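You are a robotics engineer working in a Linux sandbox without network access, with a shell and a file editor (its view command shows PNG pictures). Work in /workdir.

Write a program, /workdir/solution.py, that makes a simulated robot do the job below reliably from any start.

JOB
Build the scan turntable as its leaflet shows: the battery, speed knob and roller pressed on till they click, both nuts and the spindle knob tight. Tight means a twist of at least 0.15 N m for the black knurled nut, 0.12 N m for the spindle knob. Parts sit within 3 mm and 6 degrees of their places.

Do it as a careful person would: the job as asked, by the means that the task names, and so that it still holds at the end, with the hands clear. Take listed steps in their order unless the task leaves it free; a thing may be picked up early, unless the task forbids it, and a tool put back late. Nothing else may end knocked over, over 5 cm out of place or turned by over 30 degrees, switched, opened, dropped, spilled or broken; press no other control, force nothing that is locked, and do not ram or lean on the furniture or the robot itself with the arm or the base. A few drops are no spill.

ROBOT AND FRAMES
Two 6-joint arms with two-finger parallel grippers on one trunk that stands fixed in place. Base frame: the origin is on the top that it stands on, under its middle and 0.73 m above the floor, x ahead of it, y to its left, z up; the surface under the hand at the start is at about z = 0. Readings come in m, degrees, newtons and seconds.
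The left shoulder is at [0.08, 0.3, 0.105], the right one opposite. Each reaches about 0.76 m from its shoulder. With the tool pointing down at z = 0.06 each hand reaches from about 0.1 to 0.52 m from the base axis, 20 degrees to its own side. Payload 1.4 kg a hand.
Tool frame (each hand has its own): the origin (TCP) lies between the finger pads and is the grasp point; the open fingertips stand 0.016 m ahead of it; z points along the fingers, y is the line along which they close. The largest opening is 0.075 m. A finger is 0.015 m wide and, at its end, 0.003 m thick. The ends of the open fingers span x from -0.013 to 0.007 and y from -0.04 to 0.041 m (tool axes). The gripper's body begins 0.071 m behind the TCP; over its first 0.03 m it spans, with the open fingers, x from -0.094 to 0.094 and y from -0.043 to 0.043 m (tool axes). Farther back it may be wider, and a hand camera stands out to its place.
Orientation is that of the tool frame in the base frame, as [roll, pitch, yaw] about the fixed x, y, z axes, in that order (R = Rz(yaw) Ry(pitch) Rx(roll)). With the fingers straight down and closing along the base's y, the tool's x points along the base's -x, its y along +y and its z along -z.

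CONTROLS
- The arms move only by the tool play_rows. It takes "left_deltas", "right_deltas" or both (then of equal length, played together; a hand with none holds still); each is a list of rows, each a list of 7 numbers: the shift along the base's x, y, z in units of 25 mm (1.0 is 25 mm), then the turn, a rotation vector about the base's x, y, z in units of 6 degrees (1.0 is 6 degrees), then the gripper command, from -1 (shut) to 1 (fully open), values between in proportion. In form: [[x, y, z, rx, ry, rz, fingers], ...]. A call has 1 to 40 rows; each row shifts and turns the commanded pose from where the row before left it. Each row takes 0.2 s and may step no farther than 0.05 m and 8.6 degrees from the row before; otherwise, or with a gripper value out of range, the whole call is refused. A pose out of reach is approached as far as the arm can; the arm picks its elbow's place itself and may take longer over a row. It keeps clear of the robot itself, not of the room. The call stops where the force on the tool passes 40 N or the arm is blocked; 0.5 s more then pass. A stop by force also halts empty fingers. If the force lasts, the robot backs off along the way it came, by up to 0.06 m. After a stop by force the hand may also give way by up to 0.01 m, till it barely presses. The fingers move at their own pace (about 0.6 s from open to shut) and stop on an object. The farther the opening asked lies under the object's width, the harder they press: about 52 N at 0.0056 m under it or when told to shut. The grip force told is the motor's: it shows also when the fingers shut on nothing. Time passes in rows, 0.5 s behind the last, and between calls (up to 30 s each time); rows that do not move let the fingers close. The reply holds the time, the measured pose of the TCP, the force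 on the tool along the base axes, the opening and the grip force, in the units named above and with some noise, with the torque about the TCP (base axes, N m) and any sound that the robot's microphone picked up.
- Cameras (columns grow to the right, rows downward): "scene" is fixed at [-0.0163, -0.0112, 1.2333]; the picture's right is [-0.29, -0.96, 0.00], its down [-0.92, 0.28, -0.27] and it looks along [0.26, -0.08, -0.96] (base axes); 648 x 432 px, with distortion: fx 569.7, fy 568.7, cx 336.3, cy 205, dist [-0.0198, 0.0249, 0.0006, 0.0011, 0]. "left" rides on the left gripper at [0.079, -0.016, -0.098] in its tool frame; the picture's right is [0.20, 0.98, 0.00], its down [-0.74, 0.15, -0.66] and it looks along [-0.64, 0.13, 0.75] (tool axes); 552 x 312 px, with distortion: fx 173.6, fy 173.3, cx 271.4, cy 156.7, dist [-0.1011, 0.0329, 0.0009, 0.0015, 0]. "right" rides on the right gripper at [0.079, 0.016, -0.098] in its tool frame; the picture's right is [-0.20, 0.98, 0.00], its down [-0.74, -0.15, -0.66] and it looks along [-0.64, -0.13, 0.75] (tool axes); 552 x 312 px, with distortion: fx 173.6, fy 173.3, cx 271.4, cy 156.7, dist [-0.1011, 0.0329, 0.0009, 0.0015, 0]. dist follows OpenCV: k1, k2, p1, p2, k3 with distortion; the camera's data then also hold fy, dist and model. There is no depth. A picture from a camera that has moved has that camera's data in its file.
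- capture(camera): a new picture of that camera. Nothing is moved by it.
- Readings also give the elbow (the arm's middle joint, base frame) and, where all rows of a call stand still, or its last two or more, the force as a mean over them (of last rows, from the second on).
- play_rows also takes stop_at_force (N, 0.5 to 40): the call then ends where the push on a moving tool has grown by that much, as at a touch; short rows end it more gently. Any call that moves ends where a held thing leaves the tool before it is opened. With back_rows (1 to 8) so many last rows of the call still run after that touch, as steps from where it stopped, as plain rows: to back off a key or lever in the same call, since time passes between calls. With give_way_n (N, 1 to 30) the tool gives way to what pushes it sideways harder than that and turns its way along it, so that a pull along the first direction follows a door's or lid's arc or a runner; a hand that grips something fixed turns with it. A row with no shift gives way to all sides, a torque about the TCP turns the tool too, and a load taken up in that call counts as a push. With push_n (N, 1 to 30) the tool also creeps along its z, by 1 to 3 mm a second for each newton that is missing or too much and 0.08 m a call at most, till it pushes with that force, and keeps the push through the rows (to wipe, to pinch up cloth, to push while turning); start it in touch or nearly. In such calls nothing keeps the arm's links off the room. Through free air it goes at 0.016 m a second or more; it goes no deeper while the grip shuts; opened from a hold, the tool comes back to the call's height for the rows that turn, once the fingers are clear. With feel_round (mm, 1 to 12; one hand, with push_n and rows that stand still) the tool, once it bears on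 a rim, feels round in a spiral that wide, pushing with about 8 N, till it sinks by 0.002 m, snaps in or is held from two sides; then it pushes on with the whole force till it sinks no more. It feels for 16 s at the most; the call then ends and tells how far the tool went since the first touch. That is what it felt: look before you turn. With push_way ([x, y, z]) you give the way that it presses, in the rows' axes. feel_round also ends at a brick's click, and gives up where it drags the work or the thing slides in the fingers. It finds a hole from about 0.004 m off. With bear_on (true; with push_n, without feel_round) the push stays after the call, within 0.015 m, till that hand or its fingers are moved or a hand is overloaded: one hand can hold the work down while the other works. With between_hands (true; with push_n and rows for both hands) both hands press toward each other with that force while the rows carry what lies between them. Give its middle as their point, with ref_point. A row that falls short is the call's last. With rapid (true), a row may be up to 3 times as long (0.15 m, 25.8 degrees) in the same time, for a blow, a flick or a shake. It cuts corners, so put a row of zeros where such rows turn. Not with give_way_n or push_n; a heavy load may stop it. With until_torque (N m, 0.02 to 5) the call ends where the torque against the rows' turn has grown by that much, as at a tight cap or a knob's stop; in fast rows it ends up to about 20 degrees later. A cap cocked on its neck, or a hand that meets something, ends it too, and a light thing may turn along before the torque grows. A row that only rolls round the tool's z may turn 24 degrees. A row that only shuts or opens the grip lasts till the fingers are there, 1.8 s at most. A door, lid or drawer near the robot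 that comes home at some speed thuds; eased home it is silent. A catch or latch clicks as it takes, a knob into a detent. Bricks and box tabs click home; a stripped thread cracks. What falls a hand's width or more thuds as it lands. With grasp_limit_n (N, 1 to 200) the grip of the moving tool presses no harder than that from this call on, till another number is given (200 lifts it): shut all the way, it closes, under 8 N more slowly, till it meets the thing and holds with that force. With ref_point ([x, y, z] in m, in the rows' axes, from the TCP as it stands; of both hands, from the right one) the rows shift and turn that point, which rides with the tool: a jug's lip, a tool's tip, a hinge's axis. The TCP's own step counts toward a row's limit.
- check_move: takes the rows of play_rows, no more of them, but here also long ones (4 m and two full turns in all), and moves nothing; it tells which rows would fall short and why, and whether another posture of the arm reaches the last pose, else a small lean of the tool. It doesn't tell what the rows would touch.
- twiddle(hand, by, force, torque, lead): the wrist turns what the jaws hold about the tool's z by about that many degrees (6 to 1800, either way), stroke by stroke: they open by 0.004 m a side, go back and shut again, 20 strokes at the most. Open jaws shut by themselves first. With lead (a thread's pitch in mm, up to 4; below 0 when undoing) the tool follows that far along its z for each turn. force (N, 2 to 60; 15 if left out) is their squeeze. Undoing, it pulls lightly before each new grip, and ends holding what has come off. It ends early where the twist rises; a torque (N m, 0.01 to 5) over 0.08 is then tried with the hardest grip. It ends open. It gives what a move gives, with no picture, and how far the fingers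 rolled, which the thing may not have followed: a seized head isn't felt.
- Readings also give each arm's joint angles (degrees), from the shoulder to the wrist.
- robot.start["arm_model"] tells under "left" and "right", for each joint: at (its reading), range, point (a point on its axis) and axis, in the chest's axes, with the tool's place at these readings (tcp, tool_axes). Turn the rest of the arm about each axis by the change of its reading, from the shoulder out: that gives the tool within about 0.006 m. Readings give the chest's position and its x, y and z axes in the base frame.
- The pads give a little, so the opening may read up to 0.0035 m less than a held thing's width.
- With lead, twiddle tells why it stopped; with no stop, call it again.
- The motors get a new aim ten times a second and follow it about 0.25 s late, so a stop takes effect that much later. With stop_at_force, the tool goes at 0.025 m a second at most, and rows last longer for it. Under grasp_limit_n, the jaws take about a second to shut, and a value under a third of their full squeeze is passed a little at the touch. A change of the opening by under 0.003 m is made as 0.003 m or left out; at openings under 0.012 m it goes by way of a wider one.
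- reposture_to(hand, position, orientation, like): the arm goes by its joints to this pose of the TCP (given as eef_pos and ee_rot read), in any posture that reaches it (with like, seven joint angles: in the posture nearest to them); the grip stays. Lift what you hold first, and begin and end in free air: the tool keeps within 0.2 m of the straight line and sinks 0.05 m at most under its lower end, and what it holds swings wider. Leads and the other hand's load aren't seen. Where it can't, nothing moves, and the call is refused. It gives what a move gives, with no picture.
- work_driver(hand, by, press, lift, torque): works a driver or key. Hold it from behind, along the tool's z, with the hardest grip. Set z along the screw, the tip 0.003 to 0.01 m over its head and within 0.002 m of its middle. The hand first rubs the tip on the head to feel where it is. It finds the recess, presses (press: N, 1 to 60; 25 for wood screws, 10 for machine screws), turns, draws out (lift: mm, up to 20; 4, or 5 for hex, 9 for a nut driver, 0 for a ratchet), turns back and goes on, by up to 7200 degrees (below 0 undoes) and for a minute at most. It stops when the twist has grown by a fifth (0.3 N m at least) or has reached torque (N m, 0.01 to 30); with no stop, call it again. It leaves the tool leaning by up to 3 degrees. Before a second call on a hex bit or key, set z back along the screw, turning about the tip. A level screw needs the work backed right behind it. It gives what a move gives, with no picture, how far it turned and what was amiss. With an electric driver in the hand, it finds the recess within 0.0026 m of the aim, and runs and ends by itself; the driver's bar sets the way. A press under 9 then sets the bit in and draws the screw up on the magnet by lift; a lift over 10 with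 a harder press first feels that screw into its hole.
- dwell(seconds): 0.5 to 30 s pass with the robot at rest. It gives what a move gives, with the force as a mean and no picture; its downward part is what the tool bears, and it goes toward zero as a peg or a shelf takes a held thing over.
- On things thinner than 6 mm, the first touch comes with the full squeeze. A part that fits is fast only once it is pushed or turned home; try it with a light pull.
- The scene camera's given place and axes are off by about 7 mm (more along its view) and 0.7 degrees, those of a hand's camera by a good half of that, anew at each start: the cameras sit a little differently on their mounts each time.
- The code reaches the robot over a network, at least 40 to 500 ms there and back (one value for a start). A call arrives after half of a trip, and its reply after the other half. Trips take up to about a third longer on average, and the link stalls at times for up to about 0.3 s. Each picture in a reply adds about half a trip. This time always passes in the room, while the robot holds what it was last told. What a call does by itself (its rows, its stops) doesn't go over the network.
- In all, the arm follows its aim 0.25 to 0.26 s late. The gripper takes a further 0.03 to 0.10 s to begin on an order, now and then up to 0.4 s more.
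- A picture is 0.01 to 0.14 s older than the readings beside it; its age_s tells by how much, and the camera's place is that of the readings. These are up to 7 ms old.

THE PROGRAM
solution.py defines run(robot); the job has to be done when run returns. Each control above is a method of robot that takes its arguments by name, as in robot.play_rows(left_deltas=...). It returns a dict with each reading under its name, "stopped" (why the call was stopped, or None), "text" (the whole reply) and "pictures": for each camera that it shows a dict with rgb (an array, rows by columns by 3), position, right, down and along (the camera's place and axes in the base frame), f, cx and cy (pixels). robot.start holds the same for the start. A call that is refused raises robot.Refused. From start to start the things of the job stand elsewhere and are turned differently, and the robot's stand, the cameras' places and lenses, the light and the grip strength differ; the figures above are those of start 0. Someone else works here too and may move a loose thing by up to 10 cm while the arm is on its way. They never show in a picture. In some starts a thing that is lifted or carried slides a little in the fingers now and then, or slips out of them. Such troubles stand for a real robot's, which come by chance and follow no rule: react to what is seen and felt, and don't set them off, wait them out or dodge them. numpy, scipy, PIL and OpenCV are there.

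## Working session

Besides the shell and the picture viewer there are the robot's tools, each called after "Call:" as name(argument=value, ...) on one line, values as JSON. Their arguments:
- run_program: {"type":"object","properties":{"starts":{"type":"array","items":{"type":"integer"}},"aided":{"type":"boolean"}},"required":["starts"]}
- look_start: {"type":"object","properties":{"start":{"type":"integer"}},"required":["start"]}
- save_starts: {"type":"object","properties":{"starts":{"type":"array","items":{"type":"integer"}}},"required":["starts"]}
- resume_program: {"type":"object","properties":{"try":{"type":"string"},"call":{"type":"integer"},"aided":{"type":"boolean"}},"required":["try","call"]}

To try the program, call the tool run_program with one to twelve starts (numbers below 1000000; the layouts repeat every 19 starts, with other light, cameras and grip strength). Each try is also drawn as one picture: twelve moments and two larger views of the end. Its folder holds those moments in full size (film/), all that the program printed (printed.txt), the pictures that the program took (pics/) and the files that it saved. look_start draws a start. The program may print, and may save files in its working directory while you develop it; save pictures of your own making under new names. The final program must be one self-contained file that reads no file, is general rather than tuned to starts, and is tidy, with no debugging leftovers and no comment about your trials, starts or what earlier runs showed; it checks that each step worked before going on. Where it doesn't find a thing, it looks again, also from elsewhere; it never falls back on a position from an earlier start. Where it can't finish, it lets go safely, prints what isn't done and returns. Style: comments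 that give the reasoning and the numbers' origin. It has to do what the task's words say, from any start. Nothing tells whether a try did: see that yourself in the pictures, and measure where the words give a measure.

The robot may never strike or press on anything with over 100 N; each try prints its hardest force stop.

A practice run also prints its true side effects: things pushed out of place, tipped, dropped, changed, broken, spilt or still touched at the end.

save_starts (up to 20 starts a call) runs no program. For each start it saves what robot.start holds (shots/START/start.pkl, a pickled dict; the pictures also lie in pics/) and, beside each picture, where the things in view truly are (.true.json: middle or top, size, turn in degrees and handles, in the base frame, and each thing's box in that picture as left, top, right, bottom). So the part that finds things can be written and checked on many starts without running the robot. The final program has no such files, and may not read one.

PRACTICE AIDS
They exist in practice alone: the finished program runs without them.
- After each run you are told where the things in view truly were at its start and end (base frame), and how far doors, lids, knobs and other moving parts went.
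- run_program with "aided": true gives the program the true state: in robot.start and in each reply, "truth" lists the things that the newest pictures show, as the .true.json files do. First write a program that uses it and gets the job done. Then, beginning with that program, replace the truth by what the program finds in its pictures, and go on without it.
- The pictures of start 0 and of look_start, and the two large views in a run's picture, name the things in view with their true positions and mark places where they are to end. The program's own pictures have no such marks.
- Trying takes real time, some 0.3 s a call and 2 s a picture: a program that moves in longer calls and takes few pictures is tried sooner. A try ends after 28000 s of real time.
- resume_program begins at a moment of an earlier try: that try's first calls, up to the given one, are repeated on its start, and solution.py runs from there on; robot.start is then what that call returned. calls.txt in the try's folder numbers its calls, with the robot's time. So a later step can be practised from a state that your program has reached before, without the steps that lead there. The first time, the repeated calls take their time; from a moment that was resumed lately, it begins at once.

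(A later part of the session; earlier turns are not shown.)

```bash
cd /workdir/dev; cat src/k_job.py
```

```text
# ---------------------------------------------------------------------------
# The job.
# ---------------------------------------------------------------------------

OVER_PARTS = 0.085  # With the TCP this high, the fingers pass over any loose part, wherever it is.


class Job:
    def __init__(self, robot):
        self.robot, self.arms = robot, [Arm(robot, side) for side in ('left', 'right')]
        self.table, self.done = Table(self.arms), 0
        self.hold = self.thread = None  # The part that is being carried, or else screwed down.
        self.sight = None  # The scan of the scene camera's picture before the last move, with the build in it.
        self.slipped = False  # Whether that move let a part slip.
        self.leads = []  # Where it has left a part that had fallen.
        self.scene_error = np.eye(4)  # From where the scene camera is said to be to where it is.

    # Getting about.

    def make_way(self, arm=None):
        """Parks the arms, but for this one."""
        for other in self.arms:
            if other is not arm and not other.parked:
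                self.cross(other, PARKED)

    def travel(self, arm, goal):
        """Takes an arm to these joint angles, with the other one parked."""
        self.make_way(arm)
        self.cross(arm, goal)

    def cross(self, arm, goal):
        if not arm.reaches(goal, 0):
            raise Setback(f'the {arm.side} arm cannot reach there')
        load = self.hold.load if self.hold and self.hold.arm is arm else np.zeros((0, 3))
        floor = OVER_PARTS + np.max(-load @ arm.tool[2, :3] - 0.02, initial=0)
        way, lack = arm.route(self.table.terrain(arm), goal, load, floor)
        if lack > 3 * MM: say('route lacks', round(lack * 1e3))  # DEV
        if lack > 0.02:
            raise Setback(f'the {arm.side} arm has no clear way')
        arm.bias = arm.bias * np.exp(-length(goal - arm.goal) / (45 * DEG))  # It holds only near where it was learnt.
        arm.follow(way, 0.8 if len(load) else 1.0)

    # Looking.

    def overlook(self):
        """A picture of the scene camera, with the arms out of its way."""
        self.make_way()
        view = View(self.robot.capture(camera='scene')['pictures']['scene'])
        view.pose = self.scene_error @ view.told
        return view

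    def outlooks(self):
        """Pictures of the table by the hands, as each raised arm swings over it."""
        for arm in self.arms:
            for swing in 0, 25, 50:
                arm.follow(np.radians([swing, 0, 80, 85, 90, 0]), 1.0)
                yield arm.look()
            arm.follow(PARKED, 1.0)

    def locate_base(self, overview):
        for view in itertools.chain([overview], self.outlooks()):
            base = find_base(self.table.scan(view, with_build=True), Assembly(self.table.fitted))
            if base is not None:
                self.table.base = base
                return
        raise Setback('the base is nowhere to be seen')

    def vantages(self, arm, target, distances, margin):
        """Postures, in random order and above all loose parts, from which a hand looks down at a point."""
        terrain = self.table.terrain(arm, [block((0, 600), (-700, 700), (0, 55))])
        postures, cameras = arm.vantages(terrain, target, distances, margin)
        return RANDOM.permutation(postures[unit(cameras[:, :3, 3] - target)[:, 2] > 0.5])

    def peer(self, target, earlier=()):
        """A picture of a point by the nearer hand that can see it, 35 degrees or more from the earlier ones; or None."""
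        for arm in sorted(self.arms, key=lambda arm: length(arm.link.points[0] - target)):
            postures = self.vantages(arm, target, (0.16, 0.2, 0.25), 0.015)
            fresh = [(joints, eye) for joints, eye in zip(postures, (arm.link.forward(postures) @ arm.mount)[:, :3, 3])
                     if all(unit(eye - target) @ unit(view.eye - target) < np.cos(35 * DEG) for view in earlier)]
            for joints, eye in fresh[:25]:
                self.make_way(arm)
                if not self.table.build.hides(target[None], eye)[0] and arm.admits(joints, arm.span):
                    try:
                        self.travel(arm, joints)
                    except Setback:  # There are other places to look at.
                        return self.recover()
                    return arm.look()

    def calibrate(self):
        """Has each hand look at the base from the postures that tell most about the arm's errors."""
        calibration = Calibration(self.arms, self.table.base)
        for arm in self.arms:
            self.make_way(arm)
            seen = 0
            for _ in range(14):
                # Until the first pictures are in, the hand may be 2 cm from where it is reckoned.
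                distances, margin = ((0.25, 0.29, 0.33), 0.03) if seen < 2 else ((0.18, 0.23, 0.29), 0.015)
                postures = self.vantages(arm, raised(self.table.base, 0.03)[:3, 3], distances, margin)[:60]
                postures = sorted(postures, key=lambda joints: -calibration.gain(arm, joints))
                self.travel(arm, next((joints for joints in postures if arm.admits(joints, arm.span)), PARKED))
                seen += calibration.learn(arm.look())
                self.table.base = calibration.base()
                if seen == 8:
                    break
            else:
                raise Setback(f'the {arm.side} hand does not recognise the base')

    def get_bearings(self):
        """Finds the base and the fixtures, and calibrates the arms and then the scene camera on the base."""
        table, first = self.table, self.overlook()
        self.locate_base(first)
        table.chart(first)
        self.calibrate()
        view = self.overlook()
        # The scene camera's given pose is off by about 7 mm and 0.7 degrees.
        doubt = spread(8 * MM, 0.7 * DEG, arm=table.base[:3, 3] - view.eye)
        before, after = (search_fit(table.scan(v, with_build=True).view, BASE, table.base, doubt)
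                         for v in (first, view))
        note('scene', match=after.match, m0=before.match, pose=after.pose, first=before.pose, base=table.base)  # DEV
        if max(before.match, after.match) > 0.42:  # Where an arm hides the base, 0.2 of its edges match by chance.
            shift = length(np.subtract(*view.project(np.array([before.pose, after.pose])[:, :3, 3])))
            if min(before.match, after.match) < 0.33 or shift > 4:
                raise Setback('the base was moved during calibration')
            self.scene_error = table.base @ inverse(after.pose)
            view.pose = self.scene_error @ view.told
        table.chart(view)

    def seek_stray(self, kind, lead):
        """Looks from three sides for a part that lies anyhow near this point; tells whether it is there."""
        table, views = self.table, []
        while len(views) < 3 and (view := self.peer(raised(pose(lead), 8 * MM)[:3, 3], views)):
            views.append(view)
            note('peer', kind=kind, cam=view.pose, tool=view.arm.tool, w=view.arm.opening, lead=lead)  # DEV
        if not views:
            return False
        nearby = lambda thing: length(underneath(thing.shape, thing.pose) - lead) < 0.04
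        table.loose = [thing for thing in table.loose if not (thing.shape is kind and thing.fallen and nearby(thing))]
        known = [thing for thing in table.loose if thing.worth > SURE or table.trusts(thing) and not nearby(thing)]
        part = find_stray(kind, [Scan(view, table.fixtures) for view in views], table.solids(known),
                          [table.build] + known, lead)
        note('found', kind=kind, pose=part.pose, gain=part.gain, quality=part.quality, known=[(t.shape, t.pose) for t in known])  # DEV
        # A dark part on the dark plate shows by its edges alone, of which 0.55 or more match.
        if part.gain + part.quality - 0.15 * sum(overlap(part, old) for old in table.mistakes if old.fallen) < 0.55:
            return False
        part.worth = SURE + part.quality
        table.loose = [thing for thing in table.loose if thing in known or not overlap(thing, part)] + [part]
        return True

    def survey(self, kind):
        """Brings the table up to date, and hunts with the hands for a part of this kind if none shows."""
        table, view = self.table, self.overlook()
        earlier, self.sight = self.sight, table.scan(view, with_build=True)
        if Fit(self.sight.view, table.build.shape, table.base, spread(2 * MM, 0.5 * DEG)).match < 0.42:
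            self.locate_base(view)
        table.take_stock(view)
        leads = self.leads + (table.leads(kind, self.sight.news(earlier), 3) if self.slipped else [])
        self.leads, self.slipped = [], False
        if any(self.seek_stray(kind, lead) for lead in leads):
            return
        for target in table.hiding_places(kind):
            if closer := self.peer(target):
                table.examine(closer, target)
        if not any(map(table.trusts, table.parts(kind))):
            known = table.solids([thing for thing in table.loose if thing.worth > SURE])
            signs = self.sight.evidence([colour for _, _, colours in skin(kind) for colour in colours], known)
            any(self.seek_stray(kind, lead) for lead in table.leads(kind, signs, 5))
        if not table.parts(kind):
            raise Setback(f'no loose {kind.name} is to be seen')

    # Handling.

    def pick(self, move):
        arm, part, kind, table = move.arm, move.part, move.part.shape, self.table
        arm.span, rise = min(WIDEST, move.width + move.spare), headroom(kind, part.pose)
        self.travel(arm, arm.lifted(arm.link.inverse(raised(part.pose @ move.grip, rise)), OVER_PARTS))
        arm.learn()
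        table.examine(arm.look(), part.pose[:3, 3])
        if part not in table.parts(kind) or part.worth < SURE:
            raise Setback(f'the {kind.name} is not where it was seen')
        terrain = table.terrain(arm, without=part if part.fallen else None)
        if not np.isfinite(tool_costs(arm, terrain, (part.pose @ move.grip)[None], arm.span, rise, 2 * MM)[0]):
            raise Setback(f'there is no room for this grip on the {kind.name}')
        arm.slide(raised(part.pose @ move.grip, rise))
        drift = np.zeros(3)
        for _ in range(3):
            drift = arm.land(raised(part.pose @ move.grip, 0.5 * MM), drift)
            # The second view comes from another side, and so mends the first one's error in depth.
            view = arm.look()
            fit = search_fit(view, kind, part.pose, part.doubt + spread(0.5 * MM, 0.2 * DEG), table.around(part))
            note('low', kind=kind, cam=view.pose, tool=arm.tool, w=arm.opening, pose=fit.pose, guess=part.pose, match=fit.match)  # DEV
            if fit.match < 0.4:
                raise Setback(f'the {kind.name} is not between the fingers')
            off, part.pose = length(gap(fit.pose, part.pose)[:2]), fit.pose
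            if off < 2 * MM:
                break
        arm.set_fingers(0)
        # The pads give by up to 3.5 mm.
        if not -4.5 * MM < arm.opening - move.width < 2.5 * MM:
            arm.set_fingers(move.width + move.spare)
            table.mistakes.append(copy.copy(part))
            raise Setback(f'the fingers did not close on the {kind.name}')
        self.hold = Hold(arm, part)
        table.loose.remove(part)
        arm.rise(15 * MM)
        if not self.hold.measure([table.build]):
            raise Setback(f'the {kind.name} is not in the fingers as it should be')

    def bring(self, place, height=0.0):
        """Takes the held part to this pose, or above it if the TCP is to be at this height."""
        arm = self.hold.arm
        self.travel(arm, arm.lifted(arm.link.inverse(place @ inverse(self.hold.grip)), height))
        self.hold.check()

    def let_go(self):
        hold, arm, self.hold = self.hold, self.hold.arm, None
        clear = headroom(hold.kind, hold.thing.pose)
        arm.relax()
        arm.set_fingers(hold.width + 12 * MM)
        arm.rise(clear)

    def set_down(self, place):
        arm = self.hold.arm
        self.bring(raised(place, 20 * MM))
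        arm.learn()
        self.hold.measure([self.table.build])
        arm.slide(raised(place, 2 * MM) @ inverse(self.hold.grip))
        for _ in range(4):
            if arm.held_up < 4 * MM:
                arm.slide(raised(arm.sent, -4 * MM))
        kind, rest = self.hold.kind, self.hold.thing.pose
        stands = lean_of(place) < 35 * DEG and carry(place, kind.hull)[:, 2].min() < 2 * MM
        self.table.loose.append(Sighting(kind, levelled(rest) if stands else rest, quality=SURE))
        self.let_go()

    def insert(self, step, turn):
        hold, table = self.hold, self.table
        for attempt, tries in enumerate((8, 16)):
            if attempt:  # The part may have shifted in the fingers.
                self.bring(raised(hold.origin, 20 * MM))
                hold.measure([table.build])
            above = lambda: raised(table.base @ table.place(step, turn), step.top - step.seat + 10 * MM)
            # A first look from above all pins tells whether the base is still where it was.
            self.bring(above(), 0.15)
            table.sight_base(hold.arm.look(), step, hold.thing)
            self.bring(above())
            hold.arm.learn()
            insertion = Insertion(table, hold, step, turn)
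            if (attempt or not insertion.in_doubt) and insertion.run(tries):
                return
        raise Setback(f'the {hold.kind.name} does not go into its place')

    def inspect(self, arm, step, turn, height):
        """Looks whether a part sits in its place, at this height: with the hand that has left it, and in
        doubt from elsewhere."""
        table = self.table
        place = lambda base: base @ levelled(table.place(step, turn), height)
        for attempt in range(3):
            view = self.peer(raised(place(table.base), step.kind.height)[:3, 3]) if attempt else arm.look()
            if not view:
                continue
            base = table.sight_base(view, step, Thing(step.kind, place(table.base)))
            others = [Thing(Assembly(table.fitted), base)]
            seated = Fit(view, step.kind, place(base), spread(0.6 * MM, 1 * DEG), others)
            free = search_fit(view, step.kind, place(base), spread(6 * MM, 3 * DEG), others)
            note('inspect', kind=step.kind, cam=view.pose, tool=view.arm.tool, w=view.arm.opening, pose=seated.pose, off=gap(free.pose, place(base)), match=seated.match, m1=free.match, count=seated.count)  # DEV
            # A free fit may also match better by merely tilting, or sliding away along the line of sight.
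            here, there = carry(np.array([place(base), free.pose]), step.kind.level * UP[None])[:, 0]
            same = length(np.cross(there - here, unit(view.eye - here))) < 2.2 * MM and there[2] < here[2] + 2 * MM
            # Where the part is missing, up to 0.55 of its edges match by chance.
            if seated.match > max(0.6, free.match - 0.12) or same and seated.match > 0.45 and free.match > 0.68:
                return True
        if free.match > 0.75 and there[2] > here[2] - 3 * MM:  # It has stuck on the way.
            table.loose.append(Sighting(step.kind, free.pose, quality=SURE + free.match))
        else:
            self.leads, self.slipped = [place(table.base)[:3, 3]], True
        return False

    def fit(self, step, turn):
        arm = self.hold.arm
        self.insert(step, turn)
        if step.finish == 'screw':
            self.thread, self.hold = Tightening(self.table, self.hold, step, turn), None
            return self.tighten()
        self.let_go()
        if 'snap' not in arm.sounds and not self.inspect(arm, step, turn, step.seat):
            raise Setback(f'the {step.kind.name} does not sit in its place')
        self.table.fitted.append(Thing(step.kind, self.table.place(step, turn)))

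    def return_to_thread(self, variety):
        """After a setback, takes a hand back over the part that was being screwed down."""
        thread = self.thread
        thread.use(*plan_twist(self.table, self.arms, thread.step, variety))
        arm, tool = thread.arm, thread.tools(0.0)
        arm.span, above = thread.hold.width + SPARE, arm.lifted(arm.link.inverse(tool), tool[2, 3] + 20 * MM)
        self.travel(arm, above)
        if not self.inspect(arm, thread.step, thread.turn, thread.place[2, 3]):
            self.thread = None
            raise Setback(f'the {thread.step.kind.name} has come off its thread')
        self.travel(arm, above)
        thread.sight()

    def tighten(self):
        thread = self.thread
        tight = thread.run()
        self.thread, self.hold = None, thread.hold
        if not tight:
            raise Setback(f'the {thread.step.kind.name} is not on its thread')
        self.let_go()
        self.table.fitted.append(Thing(thread.step.kind, self.table.place(thread.step)))

    def put_back(self):
        """Sets the held part down where it came from.  One that had fallen is rather stood on the nearest bare spot."""
        arm, hold = self.hold.arm, self.hold
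        arm.rise(hold.kind.height + 0.03)
        terrain, origin = self.table.terrain(arm), hold.origin[:3, 3]
        spots = [origin] * int(not astray(hold.origin)) + self.table.bare_spots(terrain, hold.kind, origin)
        for spot in spots:
            places = standing(*spot[:2], yaw_of(hold.origin) + YAWS * DEG)
            costs = tool_costs(arm, terrain, places @ inverse(hold.grip), hold.width + 12 * MM, 0.025)
            if costs.min() < 9:
                return self.set_down(places[np.argmin(costs)])
        self.set_down(hold.origin)

    def recover(self):
        """Sets down what is still held, and brings the hands clear."""
        if self.hold and not self.hold.lost:
            self.put_back()
        self.slipped, self.hold = self.slipped or bool(self.hold), None
        for arm in self.arms:
            if not arm.parked:
                arm.relax()
                arm.set_fingers(max(arm.span, arm.opening + 10 * MM))
                arm.rise(0.03)
                self.cross(arm, PARKED)

    def persist(self, action, tries):
        """Runs an action till it gives True, with the count of the setbacks so far as its argument."""
        setbacks, tidy = 0, True
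        for _ in range(tries):
            try:
                if not tidy:
                    self.recover()
                tidy = True
                if action(setbacks):
                    return
            except (Setback, self.robot.Refused) as setback:
                print(f'Trying anew: {setback}.')
                note('setback', text=str(setback), tb=traceback.format_exc())  # DEV
                setbacks, tidy = setbacks + 1, False
        raise Setback('there were too many setbacks')

    def advance(self, step, setbacks):
        """Makes one move for a step; tells whether that completed it."""
        if self.thread:
            self.return_to_thread(0.4 * setbacks)
            self.tighten()
            return True
        self.survey(step.kind)
        self.make_way()
        parts = list(filter(self.table.trusts, self.table.parts(step.kind))) or self.table.parts(step.kind)[:1]
        if not (move := plan_move(self.table, self.arms, step, parts, 0.4 * setbacks)):
            self.table.disbelieve(parts)
            self.leads = [underneath(step.kind, part.pose) for part in parts if part.fallen]
            raise Setback(f'no grip takes the {step.kind.name} to its place')
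        note('move', kind=step.kind, arm=move.arm.side, cost=move.cost, target=move.target, grip=move.grip, pose=move.part.pose)  # DEV
        fallen = move.part.fallen
        self.leads = [underneath(step.kind, move.part.pose)] * int(fallen)
        self.pick(move)
        self.leads = []
        if move.target is None:
            self.fit(step, move.turn)
        else:
            self.set_down(move.target)
            self.leads = [underneath(step.kind, move.target)] * int(fallen)  # It may roll, or topple again.
        return move.target is None

    def prepare(self):
        for arm in self.arms:
            arm.follow([arm.lifted(arm.joints, 0.22), PARKED], 1.0)
        self.persist(lambda setbacks: self.get_bearings() or True, 3)

    def work(self, step):
        self.persist(lambda setbacks: self.advance(step, setbacks), 12)

    def run(self):
        try:
            self.prepare()
            for step in STEPS:
                self.work(step)
                self.done += 1
        except Setback as setback:
            print(f'Giving up: {setback}.  Not fitted:', ', '.join(step.kind.name for step in STEPS[self.done:]) + '.')
        self.persist(lambda setbacks: self.recover() or True, 3)


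def run(robot):
    Job(robot).run()
```

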